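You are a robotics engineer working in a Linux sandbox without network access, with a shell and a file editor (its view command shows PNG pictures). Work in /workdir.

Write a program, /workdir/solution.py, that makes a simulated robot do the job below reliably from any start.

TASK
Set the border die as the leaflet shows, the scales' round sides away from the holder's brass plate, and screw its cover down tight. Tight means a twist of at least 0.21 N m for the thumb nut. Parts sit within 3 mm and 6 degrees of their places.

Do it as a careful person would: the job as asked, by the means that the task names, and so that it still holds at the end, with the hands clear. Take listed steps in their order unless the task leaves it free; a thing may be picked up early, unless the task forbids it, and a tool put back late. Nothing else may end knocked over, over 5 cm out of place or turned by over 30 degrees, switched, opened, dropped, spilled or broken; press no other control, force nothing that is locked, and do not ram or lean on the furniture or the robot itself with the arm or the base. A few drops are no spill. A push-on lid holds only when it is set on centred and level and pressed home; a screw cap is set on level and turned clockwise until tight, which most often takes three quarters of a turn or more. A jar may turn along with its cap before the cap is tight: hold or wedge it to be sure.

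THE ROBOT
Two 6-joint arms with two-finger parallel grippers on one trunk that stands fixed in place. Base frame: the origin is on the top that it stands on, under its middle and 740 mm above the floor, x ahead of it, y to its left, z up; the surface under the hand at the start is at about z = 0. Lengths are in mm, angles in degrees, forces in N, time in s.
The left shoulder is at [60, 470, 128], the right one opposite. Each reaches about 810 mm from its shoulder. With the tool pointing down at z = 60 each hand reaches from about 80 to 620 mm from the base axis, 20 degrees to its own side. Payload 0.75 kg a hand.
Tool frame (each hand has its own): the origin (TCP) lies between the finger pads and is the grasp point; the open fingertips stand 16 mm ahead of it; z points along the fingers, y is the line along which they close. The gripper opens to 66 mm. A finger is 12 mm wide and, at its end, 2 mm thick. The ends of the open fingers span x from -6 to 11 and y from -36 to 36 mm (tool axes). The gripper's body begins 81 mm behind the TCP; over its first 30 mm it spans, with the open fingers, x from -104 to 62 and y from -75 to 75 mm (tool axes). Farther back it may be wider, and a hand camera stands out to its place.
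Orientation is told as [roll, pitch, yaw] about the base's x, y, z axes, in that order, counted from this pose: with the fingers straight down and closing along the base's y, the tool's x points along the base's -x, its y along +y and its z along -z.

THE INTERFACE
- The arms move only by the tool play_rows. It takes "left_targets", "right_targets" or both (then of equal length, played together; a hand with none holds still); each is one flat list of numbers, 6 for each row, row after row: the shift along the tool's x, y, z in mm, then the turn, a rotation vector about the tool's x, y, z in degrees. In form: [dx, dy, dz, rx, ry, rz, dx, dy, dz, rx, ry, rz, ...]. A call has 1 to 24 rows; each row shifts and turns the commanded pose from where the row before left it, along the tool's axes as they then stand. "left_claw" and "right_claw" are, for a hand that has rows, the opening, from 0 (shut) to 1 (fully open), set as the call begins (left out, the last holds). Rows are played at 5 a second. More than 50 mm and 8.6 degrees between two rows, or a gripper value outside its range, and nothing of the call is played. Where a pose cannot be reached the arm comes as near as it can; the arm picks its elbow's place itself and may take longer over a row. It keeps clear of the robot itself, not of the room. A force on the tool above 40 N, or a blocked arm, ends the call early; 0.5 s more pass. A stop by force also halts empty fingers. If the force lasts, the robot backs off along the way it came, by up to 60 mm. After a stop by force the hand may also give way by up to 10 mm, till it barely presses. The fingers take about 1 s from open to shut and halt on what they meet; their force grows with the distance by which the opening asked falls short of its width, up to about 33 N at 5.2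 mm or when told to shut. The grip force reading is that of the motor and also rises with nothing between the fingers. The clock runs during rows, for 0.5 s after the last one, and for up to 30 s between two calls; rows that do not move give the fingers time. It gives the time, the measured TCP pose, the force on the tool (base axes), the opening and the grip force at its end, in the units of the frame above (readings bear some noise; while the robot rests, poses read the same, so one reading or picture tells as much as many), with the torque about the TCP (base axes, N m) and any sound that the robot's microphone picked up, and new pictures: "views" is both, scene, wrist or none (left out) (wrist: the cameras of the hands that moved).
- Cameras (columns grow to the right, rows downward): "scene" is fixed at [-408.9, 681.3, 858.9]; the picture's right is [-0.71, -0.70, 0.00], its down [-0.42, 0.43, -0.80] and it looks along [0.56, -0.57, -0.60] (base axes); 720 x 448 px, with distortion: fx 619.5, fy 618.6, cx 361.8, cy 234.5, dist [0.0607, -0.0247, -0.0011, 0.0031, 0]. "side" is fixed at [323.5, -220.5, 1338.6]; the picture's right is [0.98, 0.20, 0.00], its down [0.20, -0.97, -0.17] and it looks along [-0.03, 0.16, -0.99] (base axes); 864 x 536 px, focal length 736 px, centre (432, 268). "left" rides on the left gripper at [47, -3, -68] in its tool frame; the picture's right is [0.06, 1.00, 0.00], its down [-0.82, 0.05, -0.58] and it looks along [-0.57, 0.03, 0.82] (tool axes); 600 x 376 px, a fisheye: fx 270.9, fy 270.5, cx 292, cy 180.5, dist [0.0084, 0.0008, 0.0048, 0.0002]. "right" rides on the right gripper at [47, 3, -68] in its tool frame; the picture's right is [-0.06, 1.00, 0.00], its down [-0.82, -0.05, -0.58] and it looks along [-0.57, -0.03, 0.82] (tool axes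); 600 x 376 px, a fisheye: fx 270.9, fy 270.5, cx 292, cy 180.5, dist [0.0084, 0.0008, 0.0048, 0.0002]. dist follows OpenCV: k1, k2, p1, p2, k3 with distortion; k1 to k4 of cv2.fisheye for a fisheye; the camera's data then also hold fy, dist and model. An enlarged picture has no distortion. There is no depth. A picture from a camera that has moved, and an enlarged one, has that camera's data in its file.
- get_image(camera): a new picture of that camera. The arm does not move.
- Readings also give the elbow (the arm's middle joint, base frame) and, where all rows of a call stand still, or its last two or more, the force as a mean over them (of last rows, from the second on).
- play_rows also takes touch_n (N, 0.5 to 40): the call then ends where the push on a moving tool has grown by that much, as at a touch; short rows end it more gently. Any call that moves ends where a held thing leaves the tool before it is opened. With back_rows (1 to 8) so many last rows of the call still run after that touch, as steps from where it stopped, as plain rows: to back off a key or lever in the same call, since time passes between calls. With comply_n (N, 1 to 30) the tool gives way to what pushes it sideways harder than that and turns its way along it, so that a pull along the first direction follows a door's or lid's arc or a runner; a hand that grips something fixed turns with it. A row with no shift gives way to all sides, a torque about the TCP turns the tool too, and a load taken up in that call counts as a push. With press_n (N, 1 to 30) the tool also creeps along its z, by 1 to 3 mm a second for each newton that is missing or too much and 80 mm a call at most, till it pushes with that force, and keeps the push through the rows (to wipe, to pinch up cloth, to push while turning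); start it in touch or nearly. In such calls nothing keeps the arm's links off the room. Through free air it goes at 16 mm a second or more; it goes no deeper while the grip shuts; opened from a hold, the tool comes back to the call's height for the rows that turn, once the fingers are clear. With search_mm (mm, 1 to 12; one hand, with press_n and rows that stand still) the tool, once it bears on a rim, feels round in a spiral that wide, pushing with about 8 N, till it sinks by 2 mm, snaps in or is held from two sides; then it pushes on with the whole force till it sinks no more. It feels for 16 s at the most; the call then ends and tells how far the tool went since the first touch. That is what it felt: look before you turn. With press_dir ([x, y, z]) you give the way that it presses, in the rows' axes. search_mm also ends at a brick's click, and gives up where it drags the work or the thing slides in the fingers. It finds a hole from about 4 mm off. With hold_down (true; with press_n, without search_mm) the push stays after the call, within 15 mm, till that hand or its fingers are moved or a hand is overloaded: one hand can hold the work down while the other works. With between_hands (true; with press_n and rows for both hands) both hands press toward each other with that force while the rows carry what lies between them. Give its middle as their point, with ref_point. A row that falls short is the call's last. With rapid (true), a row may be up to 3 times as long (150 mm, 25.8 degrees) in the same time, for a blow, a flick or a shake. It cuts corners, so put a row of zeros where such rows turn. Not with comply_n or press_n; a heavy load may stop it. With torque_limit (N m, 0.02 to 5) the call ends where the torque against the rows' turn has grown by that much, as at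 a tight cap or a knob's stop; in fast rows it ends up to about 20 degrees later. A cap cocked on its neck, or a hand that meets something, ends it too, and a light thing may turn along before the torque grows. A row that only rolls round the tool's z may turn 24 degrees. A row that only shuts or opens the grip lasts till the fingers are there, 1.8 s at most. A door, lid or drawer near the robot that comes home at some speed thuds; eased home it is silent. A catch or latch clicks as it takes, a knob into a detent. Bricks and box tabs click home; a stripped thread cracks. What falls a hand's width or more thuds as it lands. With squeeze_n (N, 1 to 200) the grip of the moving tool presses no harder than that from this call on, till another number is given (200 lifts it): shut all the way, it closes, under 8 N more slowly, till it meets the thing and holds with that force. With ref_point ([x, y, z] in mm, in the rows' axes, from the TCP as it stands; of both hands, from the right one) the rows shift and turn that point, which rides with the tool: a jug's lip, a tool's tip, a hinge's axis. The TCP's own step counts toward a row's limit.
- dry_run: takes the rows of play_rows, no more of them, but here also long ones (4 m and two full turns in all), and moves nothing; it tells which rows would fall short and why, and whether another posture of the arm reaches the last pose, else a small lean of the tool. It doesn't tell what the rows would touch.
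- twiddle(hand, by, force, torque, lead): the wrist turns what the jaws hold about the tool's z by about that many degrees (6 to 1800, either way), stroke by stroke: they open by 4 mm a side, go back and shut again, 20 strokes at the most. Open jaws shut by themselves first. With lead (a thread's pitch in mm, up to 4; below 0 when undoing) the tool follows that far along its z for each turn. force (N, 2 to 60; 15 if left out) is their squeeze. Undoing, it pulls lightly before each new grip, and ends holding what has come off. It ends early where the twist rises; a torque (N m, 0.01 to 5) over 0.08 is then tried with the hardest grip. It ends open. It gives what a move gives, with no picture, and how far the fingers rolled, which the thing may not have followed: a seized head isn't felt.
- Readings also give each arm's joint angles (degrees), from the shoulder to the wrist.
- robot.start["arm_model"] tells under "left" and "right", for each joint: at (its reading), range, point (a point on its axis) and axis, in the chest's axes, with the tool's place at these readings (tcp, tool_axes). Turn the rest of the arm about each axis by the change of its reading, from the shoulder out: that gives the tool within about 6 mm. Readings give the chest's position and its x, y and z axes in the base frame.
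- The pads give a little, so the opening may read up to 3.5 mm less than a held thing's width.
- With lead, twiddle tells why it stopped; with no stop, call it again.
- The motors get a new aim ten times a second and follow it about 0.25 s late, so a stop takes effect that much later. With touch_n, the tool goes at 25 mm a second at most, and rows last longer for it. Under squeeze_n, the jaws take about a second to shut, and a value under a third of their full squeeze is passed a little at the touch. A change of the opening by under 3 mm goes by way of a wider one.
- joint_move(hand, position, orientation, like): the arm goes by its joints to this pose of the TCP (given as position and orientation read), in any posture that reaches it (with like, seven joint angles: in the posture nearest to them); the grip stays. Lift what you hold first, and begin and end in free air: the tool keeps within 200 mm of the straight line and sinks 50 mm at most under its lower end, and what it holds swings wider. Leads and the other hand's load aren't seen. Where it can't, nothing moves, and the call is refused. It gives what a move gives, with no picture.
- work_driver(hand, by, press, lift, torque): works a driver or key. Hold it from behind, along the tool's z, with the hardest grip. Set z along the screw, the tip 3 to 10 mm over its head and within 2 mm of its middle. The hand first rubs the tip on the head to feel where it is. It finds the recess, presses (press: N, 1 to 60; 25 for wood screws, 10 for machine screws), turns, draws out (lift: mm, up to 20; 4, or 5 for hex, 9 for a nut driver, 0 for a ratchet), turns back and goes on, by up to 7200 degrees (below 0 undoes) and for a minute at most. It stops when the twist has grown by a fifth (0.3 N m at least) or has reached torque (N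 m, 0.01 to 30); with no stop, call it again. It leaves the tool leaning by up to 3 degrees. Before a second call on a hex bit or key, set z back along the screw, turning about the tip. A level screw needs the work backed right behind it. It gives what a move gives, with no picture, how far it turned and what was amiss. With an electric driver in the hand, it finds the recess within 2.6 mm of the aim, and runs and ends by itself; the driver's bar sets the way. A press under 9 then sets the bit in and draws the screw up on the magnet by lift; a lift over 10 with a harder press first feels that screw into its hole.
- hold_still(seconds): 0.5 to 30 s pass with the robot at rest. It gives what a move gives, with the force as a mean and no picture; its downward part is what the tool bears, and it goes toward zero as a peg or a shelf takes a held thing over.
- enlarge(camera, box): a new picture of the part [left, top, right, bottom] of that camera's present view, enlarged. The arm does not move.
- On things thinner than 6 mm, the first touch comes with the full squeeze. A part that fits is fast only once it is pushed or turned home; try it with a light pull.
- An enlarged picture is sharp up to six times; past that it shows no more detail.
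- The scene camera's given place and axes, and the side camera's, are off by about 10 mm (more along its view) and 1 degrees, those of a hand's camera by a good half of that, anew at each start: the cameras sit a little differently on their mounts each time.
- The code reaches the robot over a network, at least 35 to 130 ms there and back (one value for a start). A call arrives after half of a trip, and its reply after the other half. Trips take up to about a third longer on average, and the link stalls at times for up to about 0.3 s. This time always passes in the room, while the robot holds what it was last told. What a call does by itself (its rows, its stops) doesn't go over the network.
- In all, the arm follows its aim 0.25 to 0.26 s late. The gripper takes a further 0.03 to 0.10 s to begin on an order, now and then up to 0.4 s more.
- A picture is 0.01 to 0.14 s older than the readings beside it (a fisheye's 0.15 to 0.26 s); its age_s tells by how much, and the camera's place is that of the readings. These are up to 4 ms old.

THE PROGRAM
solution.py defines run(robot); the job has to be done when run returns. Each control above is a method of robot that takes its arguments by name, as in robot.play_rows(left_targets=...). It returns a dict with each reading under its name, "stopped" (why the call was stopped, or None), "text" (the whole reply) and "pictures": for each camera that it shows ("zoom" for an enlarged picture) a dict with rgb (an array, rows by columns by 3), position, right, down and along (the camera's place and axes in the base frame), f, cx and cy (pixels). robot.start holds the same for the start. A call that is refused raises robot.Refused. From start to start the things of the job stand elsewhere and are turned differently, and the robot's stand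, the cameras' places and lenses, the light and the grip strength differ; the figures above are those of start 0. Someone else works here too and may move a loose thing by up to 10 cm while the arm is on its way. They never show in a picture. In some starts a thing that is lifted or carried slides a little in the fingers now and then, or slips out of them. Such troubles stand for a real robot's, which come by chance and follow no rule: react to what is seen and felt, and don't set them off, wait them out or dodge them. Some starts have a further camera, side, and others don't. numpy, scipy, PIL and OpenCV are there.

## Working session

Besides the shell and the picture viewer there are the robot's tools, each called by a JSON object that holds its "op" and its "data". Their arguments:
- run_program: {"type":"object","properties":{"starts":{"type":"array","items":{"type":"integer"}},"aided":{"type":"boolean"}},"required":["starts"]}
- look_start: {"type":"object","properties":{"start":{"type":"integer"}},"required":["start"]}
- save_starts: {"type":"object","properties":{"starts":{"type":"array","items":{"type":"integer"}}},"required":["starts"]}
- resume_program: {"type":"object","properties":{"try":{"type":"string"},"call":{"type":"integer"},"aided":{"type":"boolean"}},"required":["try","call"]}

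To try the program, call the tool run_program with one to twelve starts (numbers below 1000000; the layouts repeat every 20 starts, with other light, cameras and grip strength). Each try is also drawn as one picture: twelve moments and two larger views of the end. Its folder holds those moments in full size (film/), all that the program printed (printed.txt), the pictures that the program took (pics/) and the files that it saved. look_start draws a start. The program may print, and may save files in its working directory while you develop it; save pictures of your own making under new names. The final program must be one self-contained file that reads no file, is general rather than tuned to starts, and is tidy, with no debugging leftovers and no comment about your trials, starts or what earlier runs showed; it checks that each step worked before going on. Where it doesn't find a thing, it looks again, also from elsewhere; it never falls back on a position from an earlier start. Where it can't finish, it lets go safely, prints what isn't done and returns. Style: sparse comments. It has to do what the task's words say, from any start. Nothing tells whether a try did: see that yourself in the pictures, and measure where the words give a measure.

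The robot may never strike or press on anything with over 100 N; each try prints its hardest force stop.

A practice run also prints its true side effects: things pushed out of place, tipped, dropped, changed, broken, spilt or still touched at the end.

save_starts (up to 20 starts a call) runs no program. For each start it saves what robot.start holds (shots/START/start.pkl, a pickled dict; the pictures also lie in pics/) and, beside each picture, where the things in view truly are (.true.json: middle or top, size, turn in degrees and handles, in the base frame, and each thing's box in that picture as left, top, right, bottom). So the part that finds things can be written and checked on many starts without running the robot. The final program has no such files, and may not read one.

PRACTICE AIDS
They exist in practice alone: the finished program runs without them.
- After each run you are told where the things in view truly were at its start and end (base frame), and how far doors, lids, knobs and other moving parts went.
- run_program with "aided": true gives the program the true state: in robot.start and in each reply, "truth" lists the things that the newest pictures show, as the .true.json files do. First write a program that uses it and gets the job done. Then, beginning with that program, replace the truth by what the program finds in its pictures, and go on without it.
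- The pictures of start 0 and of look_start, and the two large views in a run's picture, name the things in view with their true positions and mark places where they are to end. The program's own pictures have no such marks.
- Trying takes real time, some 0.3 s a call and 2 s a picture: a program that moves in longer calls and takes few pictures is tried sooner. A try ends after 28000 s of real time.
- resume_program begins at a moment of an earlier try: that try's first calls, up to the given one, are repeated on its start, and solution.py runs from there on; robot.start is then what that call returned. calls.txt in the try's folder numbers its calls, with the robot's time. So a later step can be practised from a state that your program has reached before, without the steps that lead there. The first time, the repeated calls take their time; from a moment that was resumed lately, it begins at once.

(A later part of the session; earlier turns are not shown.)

```bash
cd /workdir; sed -n 260,610p src/p6.py; cat dev/hook.py
```

```text
        else:
            arm.glide([goal], 10)

    def holding(self, where):
        """The tool's pose that brings the held part to a pose."""
        return where @ inv(self.held)

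    def set_down(self, target):
        arm, part = self.arm, self.part
        self.travel(arm, arm.ik(self.holding(shift(z=28) @ target)))
        held = self.in_hand(part, self.held) if self.gripping() else None
        self.held = self.held if held is None else held
        arm.glide([self.holding(shift(z=8) @ target)], 8, 0.5)
        arm.settle(self.holding(shift(z=8) @ target), 3.0, 2.0)
        arm.glide([self.holding(shift(z=-3) @ target)], 3)
        log("  down", untwist(inv(target) @ arm.pose @ self.held) / [1, 1, 1, DEG, DEG, DEG])
        part.pose = Part(part.kind, arm.pose @ self.held, 1).pose
        self.release()

    def put_away(self):
        """Frees the working hand: what it still holds is set down on a free spot."""
        arm = self.arm
        if not self.gripping():
            self.release(12 * (arm.reply[arm.name + "_gripper_force"] > 3))
            return
        self.back_off(shift(z=max(5, 80 - self.part.middle[2])) @ arm.pose)
        self.set_down(Planner(self.scene, self.arms, self.part, [arm.pose @ self.held]).refuge(arm, self.held))

    def fetch(self, kind, place, turns):
        """Picks up a part with a grip that can take it to its place; returns that place, turned to suit."""
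        scene = self.scene
        goals = [scene.holder @ place @ turn(a * DEG * EZ) for a in turns]
        loose = [p for p in scene.parts if p.kind == kind and p.place is None]
        if not loose:
            raise Trouble(f"no {kind} part was found")
        part = min(loose, key=lambda p: norm(p.middle - goals[0][:3, 3]))
        for _ in range(5):
            move = self.approach(part, goals)
            scene.shunned.append(part.pose @ move.grip.pose)
            self.pick(part, move.grip)
            scene.shunned.pop()
            if move.final:
                return inv(scene.holder) @ move.target
            self.set_down(move.target)
        raise Trouble(f"the {kind} part could not be stood up within reach")

    # ------------------------------------------------------------ assembling

    def at(self, local):
        """The tool's pose that brings the held part to a pose in the holder's frame."""
        return self.holding(self.scene.holder @ local)

    def depth(self, local):
        """How far the held part is below a pose in the holder's frame."""
        error = untwist(inv(self.scene.holder @ local) @ self.arm.pose @ self.held)
        log("  depth", error / [1, 1, 1, DEG, DEG, DEG], self.arm.reply[self.arm.name + "_force"])
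        return (self.scene.holder @ local)[2, 3] - (self.arm.pose @ self.held)[2, 3]

    def hover(self, local):
        """Takes the held part to a pose over the holder, and measures both anew."""
        arm, scene = self.arm, self.scene
        for _ in range(3):
            before = scene.holder
            if self.at(local)[2, 2] > -np.cos(38 * DEG):
                raise Trouble(f"the {self.part.kind} part has turned in the fingers")
            self.travel(arm, arm.ik(self.at(local)))
            view = arm.picture(WIDE)
            self.check_hold(view if self.part.kind == "cover" else None)
            self.locate_holder(view)
            if norm(apply(scene.holder, local[:3, 3]) - apply(before, local[:3, 3])) < 8:
                return
        raise Trouble("the holder does not stay in its place")

    def slip_in(self, place, corner):
        """Sinks one corner of a leaning die into the pocket, slides it into the pocket's corner and stands it up."""
        arm, floor = self.arm, RIM - POCKET_FLOOR

        def leaning(beyond, depth, lean):
            return (shift(*place[:3, 3] + (10 + beyond) * corner + (floor - depth) * EZ)
                    @ turn(np.cross(EZ, corner) * lean * DEG) @ pose(-10 * corner, place[:3, :3]))

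        self.hover(leaning(-3.5, -8, 11))
        arm.settle(self.at(leaning(-3.5, -4, 11)), 1.5, 2.0, self.held[:3, 3], 4)
        arm.glide([self.at(leaning(-3.5, 3.5, 11))], 3)
        self.depth(leaning(0, 0, 11))
        arm.glide([self.at(leaning(4, 5, 11))], 1.5)
        self.depth(leaning(0, 0, 11))
        arm.glide([self.at(leaning(3, 8, 9)), self.at(leaning(1.5, 10.5, 5))], 2)
        if self.depth(leaning(0, 5, 5)) > 0:
            arm.glide([self.at(leaning(0.5, floor, 1.5)), self.at(leaning(0, floor + 3.5, 0))], 2)
            if self.depth(place) > -2.5:
                return True
        arm.glide([shift(z=self.depth(place) + floor + 8) @ arm.pose], 6)
        return False

    def feel_on(self, top, swing):
        """Slides the held part lightly round on the studs' tops until it sinks over them."""
        arm = self.arm
        arm.settle(self.at(shift(z=3) @ top), 0.7, 1.5, self.held[:3, 3], 6)
        for reach in (0, 2.5, 4):
            self.circle(top, [2.5] * (40 if reach else 1), reach, swing)
            arm.glide([self.at(shift(z=-11) @ top)], 2)
            if self.depth(top) > 5.2:
                return True
            arm.glide([self.at(shift(z=2) @ top)], 4)
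        arm.glide([self.at(shift(z=10) @ top)], 6)
        return False

    def circle(self, top, depths, reach, swing):
        """Moves the held part along a spiral that widens and closes again, swinging it a little too."""
        t = (np.arange(len(depths)) + 1) / len(depths)
        self.arm.glide([self.at(shift(r * np.cos(k * 0.6), r * np.sin(k * 0.6), -depth) @ top
                                @ turn(swing * r * np.sin(k * 0.95) * EZ))
                        for k, (r, depth) in enumerate(zip(reach * np.minimum(t / 0.85, (1 - t) / 0.15), depths))], 4)

    def leave(self, place, room=14):
        """Lets the part go at its place, and checks by sight that it sits there."""
        part, scene = self.part, self.scene
        part.place, part.pose = place, scene.holder @ place
        self.release(room)
        view = self.arm.picture(WIDE)
        self.locate_holder(view)
        if not scene.sits(view, part):
            part.place = None
            raise Trouble(f"the {part.kind} part does not sit in its place")

    def set_die(self, pocket):
        kind = ORDER[pocket]
        place = self.fetch(kind, shift(0, POCKETS[pocket], POCKET_FLOOR), [0] if kind == "red" else range(0, 360, 90))
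        lean = -self.at(place)[:3, 2] + 0.1 * unit(self.at(place)[:3, 3] - self.arm.pivots[1])
        ways = sorted(corners(square(2), 0), key=lambda corner: lean @ self.scene.holder[:3, :3] @ corner)
        if not any(self.slip_in(place, ways[k]) for k in (0, 1, 0, 2)):
            raise Trouble(f"the {kind} die did not go into its pocket")
        self.leave(place)

    def set_cover(self):
        place = self.fetch("cover", shift(z=POCKET_FLOOR + SHOULDER), (0, 180))
        top = shift(z=STUD_TOP - place[2, 3]) @ place
        for _ in range(3):
            self.hover(shift(-48, 0, 10) @ top)
            self.arm.glide([self.at(shift(z=8) @ top)], 10, 0.5)
            if self.feel_on(top, 0.25 * DEG):
                break
        else:
            raise Trouble("the cover did not go onto the studs")
        self.circle(top, np.linspace(11, STUD_TOP - place[2, 3] + 3, 12), 1.0, 0.25 * DEG)
        self.depth(place)
        self.leave(place)

    def set_nut(self, stud):
        place = self.fetch("nut", shift(0, STUDS[stud], NUT_SEAT + THREAD), range(0, 360, 30))
        arm, nut, top = self.arm, self.part, shift(z=STUD_TOP - place[2, 3]) @ place
        for _ in range(3):
            self.hover(shift(z=9) @ top)
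            if self.feel_on(top, 0):
                break
        else:
            raise Trouble("a nut did not go onto its stud")
        arm.glide([self.at(shift(z=-2) @ place)], 2)
        self.depth(place)
        self.leave(place, 11)
        self.nuts[stud] = nut, arm

    def around(self, nut, height=TWIRL):
        """The tool's pose, turned as it is now, with its origin on a nut's stud at a height over the cover."""
        point = apply(self.scene.holder, [*nut.place[:2, 3], NUT_SEAT + height])
        return pose(point, rot(heading(self.arm.pose @ pose(R=DOWN)) * EZ) @ DOWN)

    def above(self, nut):
        """The tool's pose over a nut from which the camera sees it and the holder."""
        inward = unit((self.scene.holder[:3, 3] - nut.pose[:3, 3]) * [1, 1, 0])
        return pose(nut.pose[:3, 3] + (NUT_TOP + 50) * EZ, np.c_[inward, np.cross(inward, EZ), -EZ])

    def reach_for(self, stud):
        """Brings the open fingers down around a nut, one on each side of the holder."""
        nut, arm = self.nuts[stud]
        for _ in range(4):
            way = untwist(inv(arm.pose) @ self.above(nut))
            if norm(way[:3]) > 12 or norm(way[3:]) > 10 * DEG:
                self.travel(arm, arm.ik(self.above(nut)), claw=41)
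            before = nut.middle
            self.locate_holder(arm.picture(WIDE))
            if norm(nut.middle - before) < 8:
                break
        near = self.around(nut, nut.place[2, 3] - NUT_SEAT + NUT_TOP + 21)
        arm.glide([near], 10, 0.5, claw=41)
        arm.settle(near, 2.0, 2.5)
        if arm.glide([self.around(nut)], 5, 0.5, touch_n=10):
            raise Trouble("the fingers met something on the way to a nut")
        return nut, arm

    def grip_nut(self, nut, height):
        arm = self.arm
        arm.settle(self.around(nut, height), 1.1, 1.8, rounds=4)
        arm.grip(0)
        if abs(arm.width - GRIPS["nut"][0].width) > 2.5:
            raise Trouble("a nut is not between the fingers")

    def off_centre(self, nut):
        return norm((self.arm.pose[:3, 3] - nut.pose[:3, 3])[:2])

    def run_down(self, stud):
        """Screws a nut down to just above the cover, which would tip if it were pressed at one end alone."""
        nut, arm = self.reach_for(stud)
        while (left := (nut.place[2, 3] - NUT_SEAT) / PITCH * 2 * np.pi) > 45 * DEG:
            arm.roll(-STROKE, 23 * DEG)
            self.grip_nut(nut, TWIRL)
            stopped = arm.roll(min(left - STROKE, STROKE), 16 * DEG, torque_limit=0.1)
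            nut.place = shift(z=-PITCH * (arm.rolled + STROKE) / (2 * np.pi)) @ nut.place
            nut.pose = self.scene.holder @ nut.place
            log("  stroke", nut.place[2, 3], arm.pose[:3, 3] - self.around(nut)[:3, 3], arm.reply[arm.name + "_torque"], arm.width)
            if self.off_centre(nut) > 4:
                raise Trouble("a nut worked its way out of the fingers")
            arm.grip(41)
            if stopped and left < 2 * STROKE:
                break
            if stopped:
                raise Trouble("a nut does not run freely")
        self.withdraw(nut)
        view = arm.picture(WIDE)
        self.locate_holder(view)
        error = self.scene.misfit(view, nut)
        if error is not None and error[2] > 2:
            nut.place = shift(z=error[2] - 0.5) @ nut.place
            raise Trouble("a nut did not go down its stud")

    def withdraw(self, nut):
        if not self.arm.synced:
            self.arm.sync()
        self.arm.glide([self.around(nut, TWIRL + 30)], 10, 0.5)
        self.arm.follow([self.arm.ik(self.above(nut))])

    def tighten(self, stud):
        """Turns a nut in short strokes until it takes the twist; returns how far the fingers went round."""
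        nut, arm = self.reach_for(stud)
        across, twists = (arm.rolled + np.pi / 2) % np.pi - np.pi / 2, []

        def tight():
            """The readings are noisy, and they stop rising once the fingers slip."""
            hard = sorted(t for t in twists if t > 0.7 * TIGHT)
            return len(hard) > 3 and hard[-4] > (1.3 if len(hard) < 16 else 1.05) * TIGHT

        while not tight() and len(twists) < 80:
            arm.roll(across - 37 * DEG, 23 * DEG)
            arm.idle.append(arm.strain(across - 30 * DEG))
            self.grip_nut(nut, TWIRL - 6)
            for angle in range(-20, 31, 10):
                twists.append(arm.strain(across + angle * DEG) - np.median(arm.idle))
                log("  twist", len(twists), twists[-1], np.median(arm.idle), (arm.aim - arm.read)[5] / DEG, self.off_centre(nut), arm.reply[arm.name + "_gripper_force"])
                if tight() or self.off_centre(nut) > 2.5:
                    break
            arm.grip(41)
        if not tight():
            raise Trouble("a nut could not be made tight")
        nut.place = shift(0, STUDS[stud], NUT_SEAT - 0.5)
        self.withdraw(nut)
        return 10 * len(twists)

    def tighten_both(self):
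        """Takes the nuts in turn, since the one eases the other, until one is found still tight."""
        for k in range(4):
            if self.attempt(self.tighten, 1 - k % 2) <= 160 and k > 1:
                return

    def inspect(self):
        """Looks the holder over; returns the parts that are not seen in their places."""
        scene = self.scene
        doubtful = [part for part in scene.parts if part.place is not None]
        for arm in sorted(self.arms, key=lambda a: a not in self.out):
            for y, yaw in ((50, 0), (-50, 0), (50, 40), (-50, -40)):
                q = self.vantage(arm, apply(scene.holder, [0, y * arm.side, 40]), 150, yaw * DEG)
                if doubtful and q is not None:
                    view = self.look_from(arm, q)
                    self.locate_holder(view)
                    doubtful = [part for part in doubtful if not scene.sits(view, part)]
        return doubtful

    def set_dies(self):
        for _ in range(3):
            for pocket, y in enumerate(POCKETS):
                if not any(p.place is not None and abs(p.place[1, 3] - y) < 5 for p in self.scene.parts):
                    self.attempt(self.set_die, pocket)
                    checkpoint(self, "die%d" % pocket)
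            doubtful = self.inspect()
            if not doubtful:
                return
            log("DOUBT", [p.kind for p in doubtful])
            for part in doubtful:
                part.place = None
        raise Trouble("a die does not sit in its pocket")

    def set_nuts(self):
        for stud in range(2):
            self.attempt(self.set_nut, stud)
            self.attempt(self.run_down, stud)

    def check_all(self):
        doubtful = self.inspect()
        if doubtful:
            raise Trouble("not seen in its place: " + ", ".join(part.kind for part in doubtful))

    def prepare(self):
        for arm in self.arms:
            self.park(arm)
            arm.measure_friction()
        for arm in self.arms:
            self.calibrate_arm(arm)
        log("calibrated", [a.offset / DEG for a in self.arms], self.scene.holder[:3, 3])
        self.survey()

    def attempt(self, step, *arguments):
        """Does a step; after trouble, frees the hand, looks the bench over and tries again."""
        for tries in range(6):
            try:
                if tries:
                    self.put_away()
                    self.survey()
                return step(*arguments)
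            except Trouble as trouble:
                log("TROUBLE", trouble)
                last = trouble
        raise last

    def stand_clear(self):
        if self.part or self.arm.reply[self.arm.name + "_gripper_force"] > 3:
            self.put_away()
        for arm in list(self.out):
            self.park(arm)


def run(robot):
    robot = Log(robot)
    job = Job(robot)
    steps = {"finding the parts": job.prepare, "setting the dies": job.set_dies,
             "setting the cover": lambda: job.attempt(job.set_cover), "running the nuts down": job.set_nuts,
             "tightening the nuts": job.tighten_both, "the last check": job.check_all}
    try:
        for name, step in list(steps.items()):
            step()
            del steps[name]
            checkpoint(job, name.replace(" ", "_"))
        print("The border die is set and both nuts are tight.")
    except (Trouble, robot.Refused) as trouble:
        print(f"Stopped: {trouble}. Not done: {', '.join(steps)}.")
        log("STOPPED", trouble)
    try:
        job.stand_clear()
    except (Trouble, robot.Refused) as trouble:
        print(f"The hands could not be taken clear: {trouble}.")


import pickle as _pickle, time as _time
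np.set_printoptions(precision=2, suppress=True, linewidth=200)
_LOG = []
def log(*a):
    if not _LOG: _LOG.append(open('log.txt', 'w'))
    print(*[round(float(x), 2) if isinstance(x, (float, np.floating)) else x for x in a], file=_LOG[0], flush=True)
class Log:
    def __init__(s, robot):
        s.r = robot; s.start = robot.start; s.Refused = robot.Refused; s.f = open('log.pkl', 'wb'); s.n = 0; s.put('start', {}, robot.start)
    def put(s, n, kw, r):
        r = dict(r)
        if 'pictures' in r: r['pictures'] = {c: {k: (v if k != 'rgb' else cv2.imencode('.png', v, [cv2.IMWRITE_PNG_COMPRESSION, 1])[1]) for k, v in p.items()} for c, p in r['pictures'].items()}
        _pickle.dump((n, kw, r), s.f); s.f.flush()
    def __getattr__(s, n):
        def f(**kw):
            r = getattr(s.r, n)(**kw); s.n += 1; s.put(n, kw, r)
            if n == 'enlarge': log('  [pic %d]' % s.n)
            if r.get('stopped'): log('  [%d stopped: %s]' % (s.n, r['stopped']))
            return r
        return f
def keep(name, obj):
    with open(name + '.pkl', 'ab') as f: _pickle.dump(obj, f)
def vdump(v): return (cv2.imencode('.png', v.rgb)[1], v.f, v.centre, v.pose, np.packbits(v.free), v.arm.name, v.read, v.arm.mount, v.arm.width)
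def vload(d):
    rgb = cv2.imdecode(d[0], 1); v = View(rgb, d[1], d[2], d[3], np.unpackbits(d[4])[:rgb.shape[0] * rgb.shape[1]].reshape(rgb.shape[:2])); v.hand, v.read, v.mount, v.width = d[5:]; return v
def checkpoint(job, name, extra=None):
    r = job.robot; job.robot = None
    for a in job.arms: a.robot = None; a.reply = {k: v for k, v in a.reply.items() if k not in ('pictures', 'truth')}
    import sys as _sys, types as _types
    m = _sys.modules.setdefault(Job.__module__, _types.ModuleType('x')); m.__dict__.update({k: globals()[k] for k in ('Job', 'Arm', 'Scene', 'Part', 'Shape')})
    with open('ck_%s_%d.pkl' % (name, r.n), 'wb') as f: _pickle.dump((job, extra), f)
    job.robot = r
    for a in job.arms: a.robot = r
    log('== checkpoint', name, r.n, 'cpu', _time.process_time())
def restore(robot, path):
    import glob as _glob
    class U(_pickle.Unpickler):
        def find_class(s, m, n): return globals()[n] if n in ('Job', 'Arm', 'Scene', 'Part', 'Shape') else super().find_class(m, n)
    job, extra = U(open(_glob.glob('/workdir/runs/' + path)[0], 'rb')).load(); job.robot = robot
    for a in job.arms: a.robot = robot
    for p in job.scene.parts: p.shape = SHAPES[p.kind]
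    return job, extra
```

```bash
cd /workdir; cat t48.py ev.py t46.py t44.py lg.sh
```

```text
from ev import *
S=SHAPES['nut']
K=Shape(2.5)
for x,y in circle(14.8,0,36): K.edge([x,y,16],[x,y,24],*[unit(np.array([x,y,0]))]*2)
def knurl(v,T):
    t=K.table; eye=inv(T)[:3,3]; w=((unit(eye-t[:,:3])*t[:,6:9]).sum(1)-.25).clip(0)
    _,u,_,n=v.lines(t,T); w=w*v.shows(u); x,y=np.round(u[w>0]).astype(int).T; n=n[w>0]; w=w[w>0]
    return (w@(v.grain[y,x]*np.c_[n[:,0]**2-n[:,1]**2,2*n[:,0]*n[:,1]]).sum(1))/(w.sum()+1e-6),w.sum()
def clutter(v,T):
    c=apply(T,S.middle); u=v.pixel(c+corners(np.r_[circle(24,0,40),circle(28,0,40)],0)); x,y=np.round(u[v.shows(u)]).astype(int).T
    return norm(v.grain[y,x],axis=1).mean()
def boost(v):
    t=v.tone; L=t.mean(2,keepdims=True); g=float(sys.argv[1]); v.tone=(L*float(sys.argv[2])+g*cv2.GaussianBlur(t-L,(0,0),.7)).astype(np.float32); return v
R=rests([70],range(0,360,15),[0])+rests([90],range(0,360,20),[0])+rests([0,180],[0],[0])
ims=[]
for r in list(recs('stock','024_start42'))[:2]:
    sc=scene_of(r['after']); sc.parts=[p for p in sc.parts if p.kind!='nut']
    for v in [boost(unpack(v)) for v in r['views']]:
        for P in (np.array([186,-296,14.]),np.array([323,104,25.])):
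            u=v.project(P)
            if not v.shows(u[None],10)[0]: continue
            scale=v.f/apply(inv(v.pose),P)[2]; sl=[]
            for Q in R:
                for z in sc.supports(P):
                    m=v.on_plane(u,z-lowest(S,Q)+Q[2]@S.middle); sl.append(v.slide(S,inv(v.pose)@pose(m-Q@S.middle,Q),int(14*scale)))
            sl.sort(key=lambda s:-s[0]-.3*knurl(v,s[1])[0]); F=[]
            for s,T in sl[:12]:
                T,q,_=v.fit(S,T,spread(3,[3,3,6]),reaches(scale)); F.append((q+.3*knurl(v,T)[0],q,s,T))
            F.sort(key=lambda f:-f[0])
            print(P,' | '.join('q%.2f s%.2f k%.2f/%d c%.2f t%d z%d'%(q,s,*knurl(v,T),clutter(v,T),tilt(v.pose@T)/DEG,apply(v.pose@T,S.middle)[2]) for _,q,s,T in F[:2]))
            if P[0]<200: ims.append(overlay(v,[(S,F[0][3])],u,35,4))
save('s.png',tile(ims[:18],4))
import sys; from tools import *
import sol; from sol import *
LOGS=[]
sol.log=lambda *a: LOGS.append(a)
NAME={'red':'red scale die','blue':'blue ring die','green':'green star die','yellow':'yellow diamond die','nut':'thumb nut','cover':'slotted cover','tumbler':'tumbler'}
def unpack(d):
    rgb=cv2.imdecode(d['rgb'],1); return View(rgb,d['f'],d['centre'],d['pose'],np.unpackbits(d['free'])[:rgb.shape[0]*rgb.shape[1]].reshape(rgb.shape[:2]))
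def scene_of(d):
    s=Scene(); s.holder,s.board,s.fixed,s.ghosts=d['holder'],d['board'],list(d['fixed']),list(d['ghosts'])
    for k,T,pl in d['parts']:
        p=Part(k,T,1); p.pose,p.place=T,pl; s.parts.append(p)
    return s
def recs(what,pat='0*'):
    for f in sorted(glob.glob('runs/'+pat+'/rec.pkl')):
        for r in pickle.load(open(f,'rb')):
            if r['what']==what: r['id']=f.split('/')[1].replace('_start','/')+':%d'%r['n']; yield r
def true_of(r,kind,point):
    ts=[t for t in r['truth'] or [] if t['name']==NAME[kind]]
    return min(ts,key=lambda t:norm(t['centre']-point)) if ts else None
class A: pass
def job_of(r,v):
    j=Job.__new__(Job); j.scene=scene_of(r['scene']); j.arm=A(); j.arm.picture=lambda *a,**k:v; j.part=None
    j.arm.mount=r.get('mount'); j.arm.pose=r.get('tool'); return j
def deg(T): return untwist(T)/[1,1,1,DEG,DEG,DEG]
from ev import *
import time
def one(r):
    sc=scene_of(r['scene']); sc.shunned=[]; views=[unpack(v) for v in r['views']]; t0=time.process_time()
    miss=sc.take_stock(views); out=[]
    T=[]
    for t in r['truth']:
        if t['name'] in NAME.values() and not any(norm(np.subtract(t['centre'],u['centre']))<3 for u in T): T.append(t)
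    used=[]; qs={}
    for p in sc.parts:
        ts=[t for t in T if t['name']==NAME[p.kind]]
        t=min(ts,key=lambda t:norm(t['centre']-p.middle)) if ts else None
        d=norm(t['centre']-p.middle) if t else 999
        if d<25: used.append(t)
        if p.place is not None: continue
        qs.setdefault(p.kind if p.kind not in HUES else 'die',[]).append(p.quality)
        if d>11 or abs(tilt(p.pose)/DEG-t['tilt'])>8: out.append('BAD %s q%.2f %s d%.0f tilt %.0f/%s'%(p.kind,p.quality,p.middle.round(),d,tilt(p.pose)/DEG,t and t['tilt']))
    lost=[(t['name'][:5],t['centre'],t['tilt']) for t in T if not any(t is u for u in used) and not (t['name']=='tumbler')]
    return '%s n=%d %.0fs %s tumb %d %s %s %s'%(r['id'],len(views),time.process_time()-t0,' '.join('%s %.2f'%(k,min(v)) for k,v in qs.items() if k!='tumbler'),len(qs.get('tumbler',[])),miss or '',out or '',lost or '')
if __name__=='__main__':
    import multiprocessing as mp
    cv2.setNumThreads(1); R=[]; seen={}
    for r in recs('stock',sys.argv[1] if len(sys.argv)>1 else '0*'):
        k=r['id'].split(':')[0]; seen[k]=seen.get(k,0)+1
        if seen[k]<=2: R.append(r)
    with mp.Pool(2) as p:
        for l in p.imap(one,R): print(l,flush=True)
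from ev import *
import time
bad=0; rows=[]
for r in recs('look',sys.argv[1] if len(sys.argv)>1 else '0*'):
    v=unpack(r['view']); j=job_of(r,v); j.scene.shunned=[]; j.arm.pose=np.eye(4); p=j.scene.parts[r['index']]; k=r['kind']
    tr=j.scene.track(v,p); m0=p.middle
    try: LOGS.clear(); j.look_at(j.arm,p); q=LOGS[-1][2]
    except Trouble: q=0
    t=true_of(r,k,m0)
    e=p.middle-t['centre'] if t else np.zeros(3)*np.nan
    de=tilt(p.pose)/DEG-t['tilt'] if t else np.nan
    old=None if r['out'] is None else apply(r['out'],p.shape.middle)
    rows.append((k,q,tr.quality,e,de))
    if q<.72 and k in HUES or q<.6 or not norm(e)<7 or abs(de)>4 or old is None or norm(old-p.middle)>3: print(r['id'],k,'%.2f track %.2f'%(q,tr.quality),e,'%.1f'%de,'was',m0-t['centre'] if t else None,'old',None if old is None else old-p.middle)
for k in NAME:
    R=[r for r in rows if r[0]==k]
    if R: print(k,len(R),np.percentile([r[1] for r in R],[0,10,50]),np.percentile([r[2] for r in R],[0,10,50]),np.nanmean([r[3] for r in R],0),np.nanstd([r[3] for r in R],0))
#!/bin/bash
# lg.sh RUN [grep -v pattern]
cat /workdir/runs/$1*/log.txt | grep -v "${2:-settle\|\[pic\|  go \|  track}" | sed 's/  */ /g; s/\[ /[/g; s/ \]/]/g; s/; the commanded pose is now the measured one//g; s/stopped in row//g' | cut -c1-${3:-230}
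```

```bash
cd /workdir; python3 t48.py 1 1 2>&1 | tail -30; ls runs | tail -15; cat replay.py
```

```text
[ 186. -296.   14.] q0.73 s0.26 k0.50/20 c0.32 t70 z12 | q0.72 s0.35 k0.49/20 c0.24 t88 z29
[323. 104.  25.] q0.86 s0.54 k-0.11/12 c0.23 t0 z24 | q0.67 s0.41 k0.36/21 c0.25 t71 z25
[ 186. -296.   14.] q0.78 s0.29 k0.40/19 c0.32 t70 z13 | q0.76 s0.29 k0.39/19 c0.27 t71 z24
[323. 104.  25.] q0.92 s0.82 k0.00/0 c0.17 t1 z24 | q0.56 s0.41 k0.00/0 c0.17 t174 z22
[323. 104.  25.] q0.70 s0.48 k-0.16/3 c0.18 t0 z24 | q0.49 s0.30 k-0.00/20 c0.17 t69 z24
[323. 104.  25.] q0.75 s0.58 k-0.17/0 c0.21 t0 z25 | q0.45 s0.25 k0.11/20 c0.13 t88 z34
[ 186. -296.   14.] q0.74 s0.34 k0.47/20 c0.30 t68 z13 | q0.71 s0.33 k0.46/20 c0.27 t69 z24
[323. 104.  25.] q0.85 s0.55 k-0.16/11 c0.23 t0 z24 | q0.62 s0.39 k0.13/21 c0.23 t69 z25
[ 186. -296.   14.] q0.81 s0.37 k0.38/19 c0.27 t70 z24 | q0.80 s0.37 k0.41/19 c0.31 t69 z14
[323. 104.  25.] q0.89 s0.83 k0.00/0 c0.16 t1 z24 | q0.56 s0.41 k0.00/0 c0.17 t174 z23
[323. 104.  25.] q0.73 s0.53 k0.31/15 c0.15 t69 z23 | q0.66 s0.28 k0.38/7 c0.28 t90 z27
[323. 104.  25.] q0.66 s0.45 k-0.07/3 c0.18 t1 z24 | q0.44 s0.26 k0.03/20 c0.17 t69 z24
[323. 104.  25.] q0.75 s0.58 k-0.27/0 c0.21 t1 z25 | q0.44 s0.26 k0.12/20 c0.13 t88 z34
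021_start24
022_start24
023_start24
024_start40
024_start41
024_start42
024_start43
024_start45
024_start46
024_start47
024_start48
024_start49
024_start50
024_start51
024_start52
"""replay.py SRC RUN... : replays runs with the code they ran, and records the inputs of the seeing steps"""
import sys, os, copy; from tools import *
src=sys.argv[1]
code=''.join(open(f).read() for f in sorted(glob.glob(src+'/p?.py')))
def pack(v): return dict(rgb=cv2.imencode('.png',v.rgb,[cv2.IMWRITE_PNG_COMPRESSION,1])[1],f=v.f,centre=v.centre,pose=v.pose,free=np.packbits(v.free))
def state(sc): return dict(holder=sc.holder,board=sc.board,fixed=list(sc.fixed),ghosts=list(sc.ghosts),parts=[(p.kind,p.pose,p.place) for p in sc.parts])
for run in sys.argv[2:]:
    run=glob.glob('runs/'+run+'*')[0]; L=readlog(run); rec=[]
    g=dict(__name__='m',log=lambda *a:None,keep=lambda *a:None,vdump=lambda v:None,checkpoint=lambda *a:None,Log=lambda r:r,print=lambda *a:None)
    exec(code,g)
    class R:
        class Refused(Exception): pass
        start=L[0][2]; n=0; truth=None
        def __getattr__(s,nm):
            def f(**kw):
                s.n+=1; assert L[s.n][0]==nm,(s.n,nm); s.truth=L[s.n][2].get('truth',s.truth); return L[s.n][2]
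            return f
    r=R(); Job,Arm,Scene=g['Job'],g['Arm'],g['Scene']; last={}
    pic=Arm.picture
    def picture(s,*a,**k):
        v=pic(s,*a,**k); v.n=r.n; v.truth=r.truth; last['v']=v; return v
    Arm.picture=picture
    ih=Job.in_hand
    def in_hand(s,part,held,view=None):
        h0=held.copy(); out=ih(s,part,held,view); v=view or last['v']
        rec.append(dict(what='hand',n=v.n,view=pack(v),kind=part.kind,held=h0,gripped=part is s.part,mount=s.arm.mount,tool=s.arm.pose,out=out,truth=v.truth,scene=state(s.scene))); return out
    Job.in_hand=in_hand
    la=Job.look_at
    def look_at(s,arm,part):
        d=dict(what='look',kind=part.kind,before=part.pose,scene=state(s.scene),index=s.scene.parts.index(part),out=None); rec.append(d)
        try: la(s,arm,part); d['out']=part.pose
        finally: v=last['v']; d.update(n=v.n,view=pack(v),truth=v.truth)
    Job.look_at=look_at
    mf=Scene.misfit
    def misfit(s,v,part):
        out=mf(s,v,part); rec.append(dict(what='sits',n=v.n,view=pack(v),kind=part.kind,index=s.parts.index(part),scene=state(s),out=out,truth=v.truth)); return out
    Scene.misfit=misfit
    ts=Scene.take_stock
    def take_stock(s,views):
        d=dict(what='stock',n=r.n,views=[pack(v) for v in views],scene=state(s),truth=[t for v in views for t in v.truth or []])
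        out=ts(s,views); d['after']=state(s)
        if sum(x['what']=='stock' for x in rec)<4: rec.append(d)
        return out
    Scene.take_stock=take_stock
    try: g['run'](r)
    except Exception as e: print('replay ended',repr(e))
    print(run,r.n,len(L)-1,len(rec),flush=True); pickle.dump(rec,open(run+'/rec.pkl','wb'))
```

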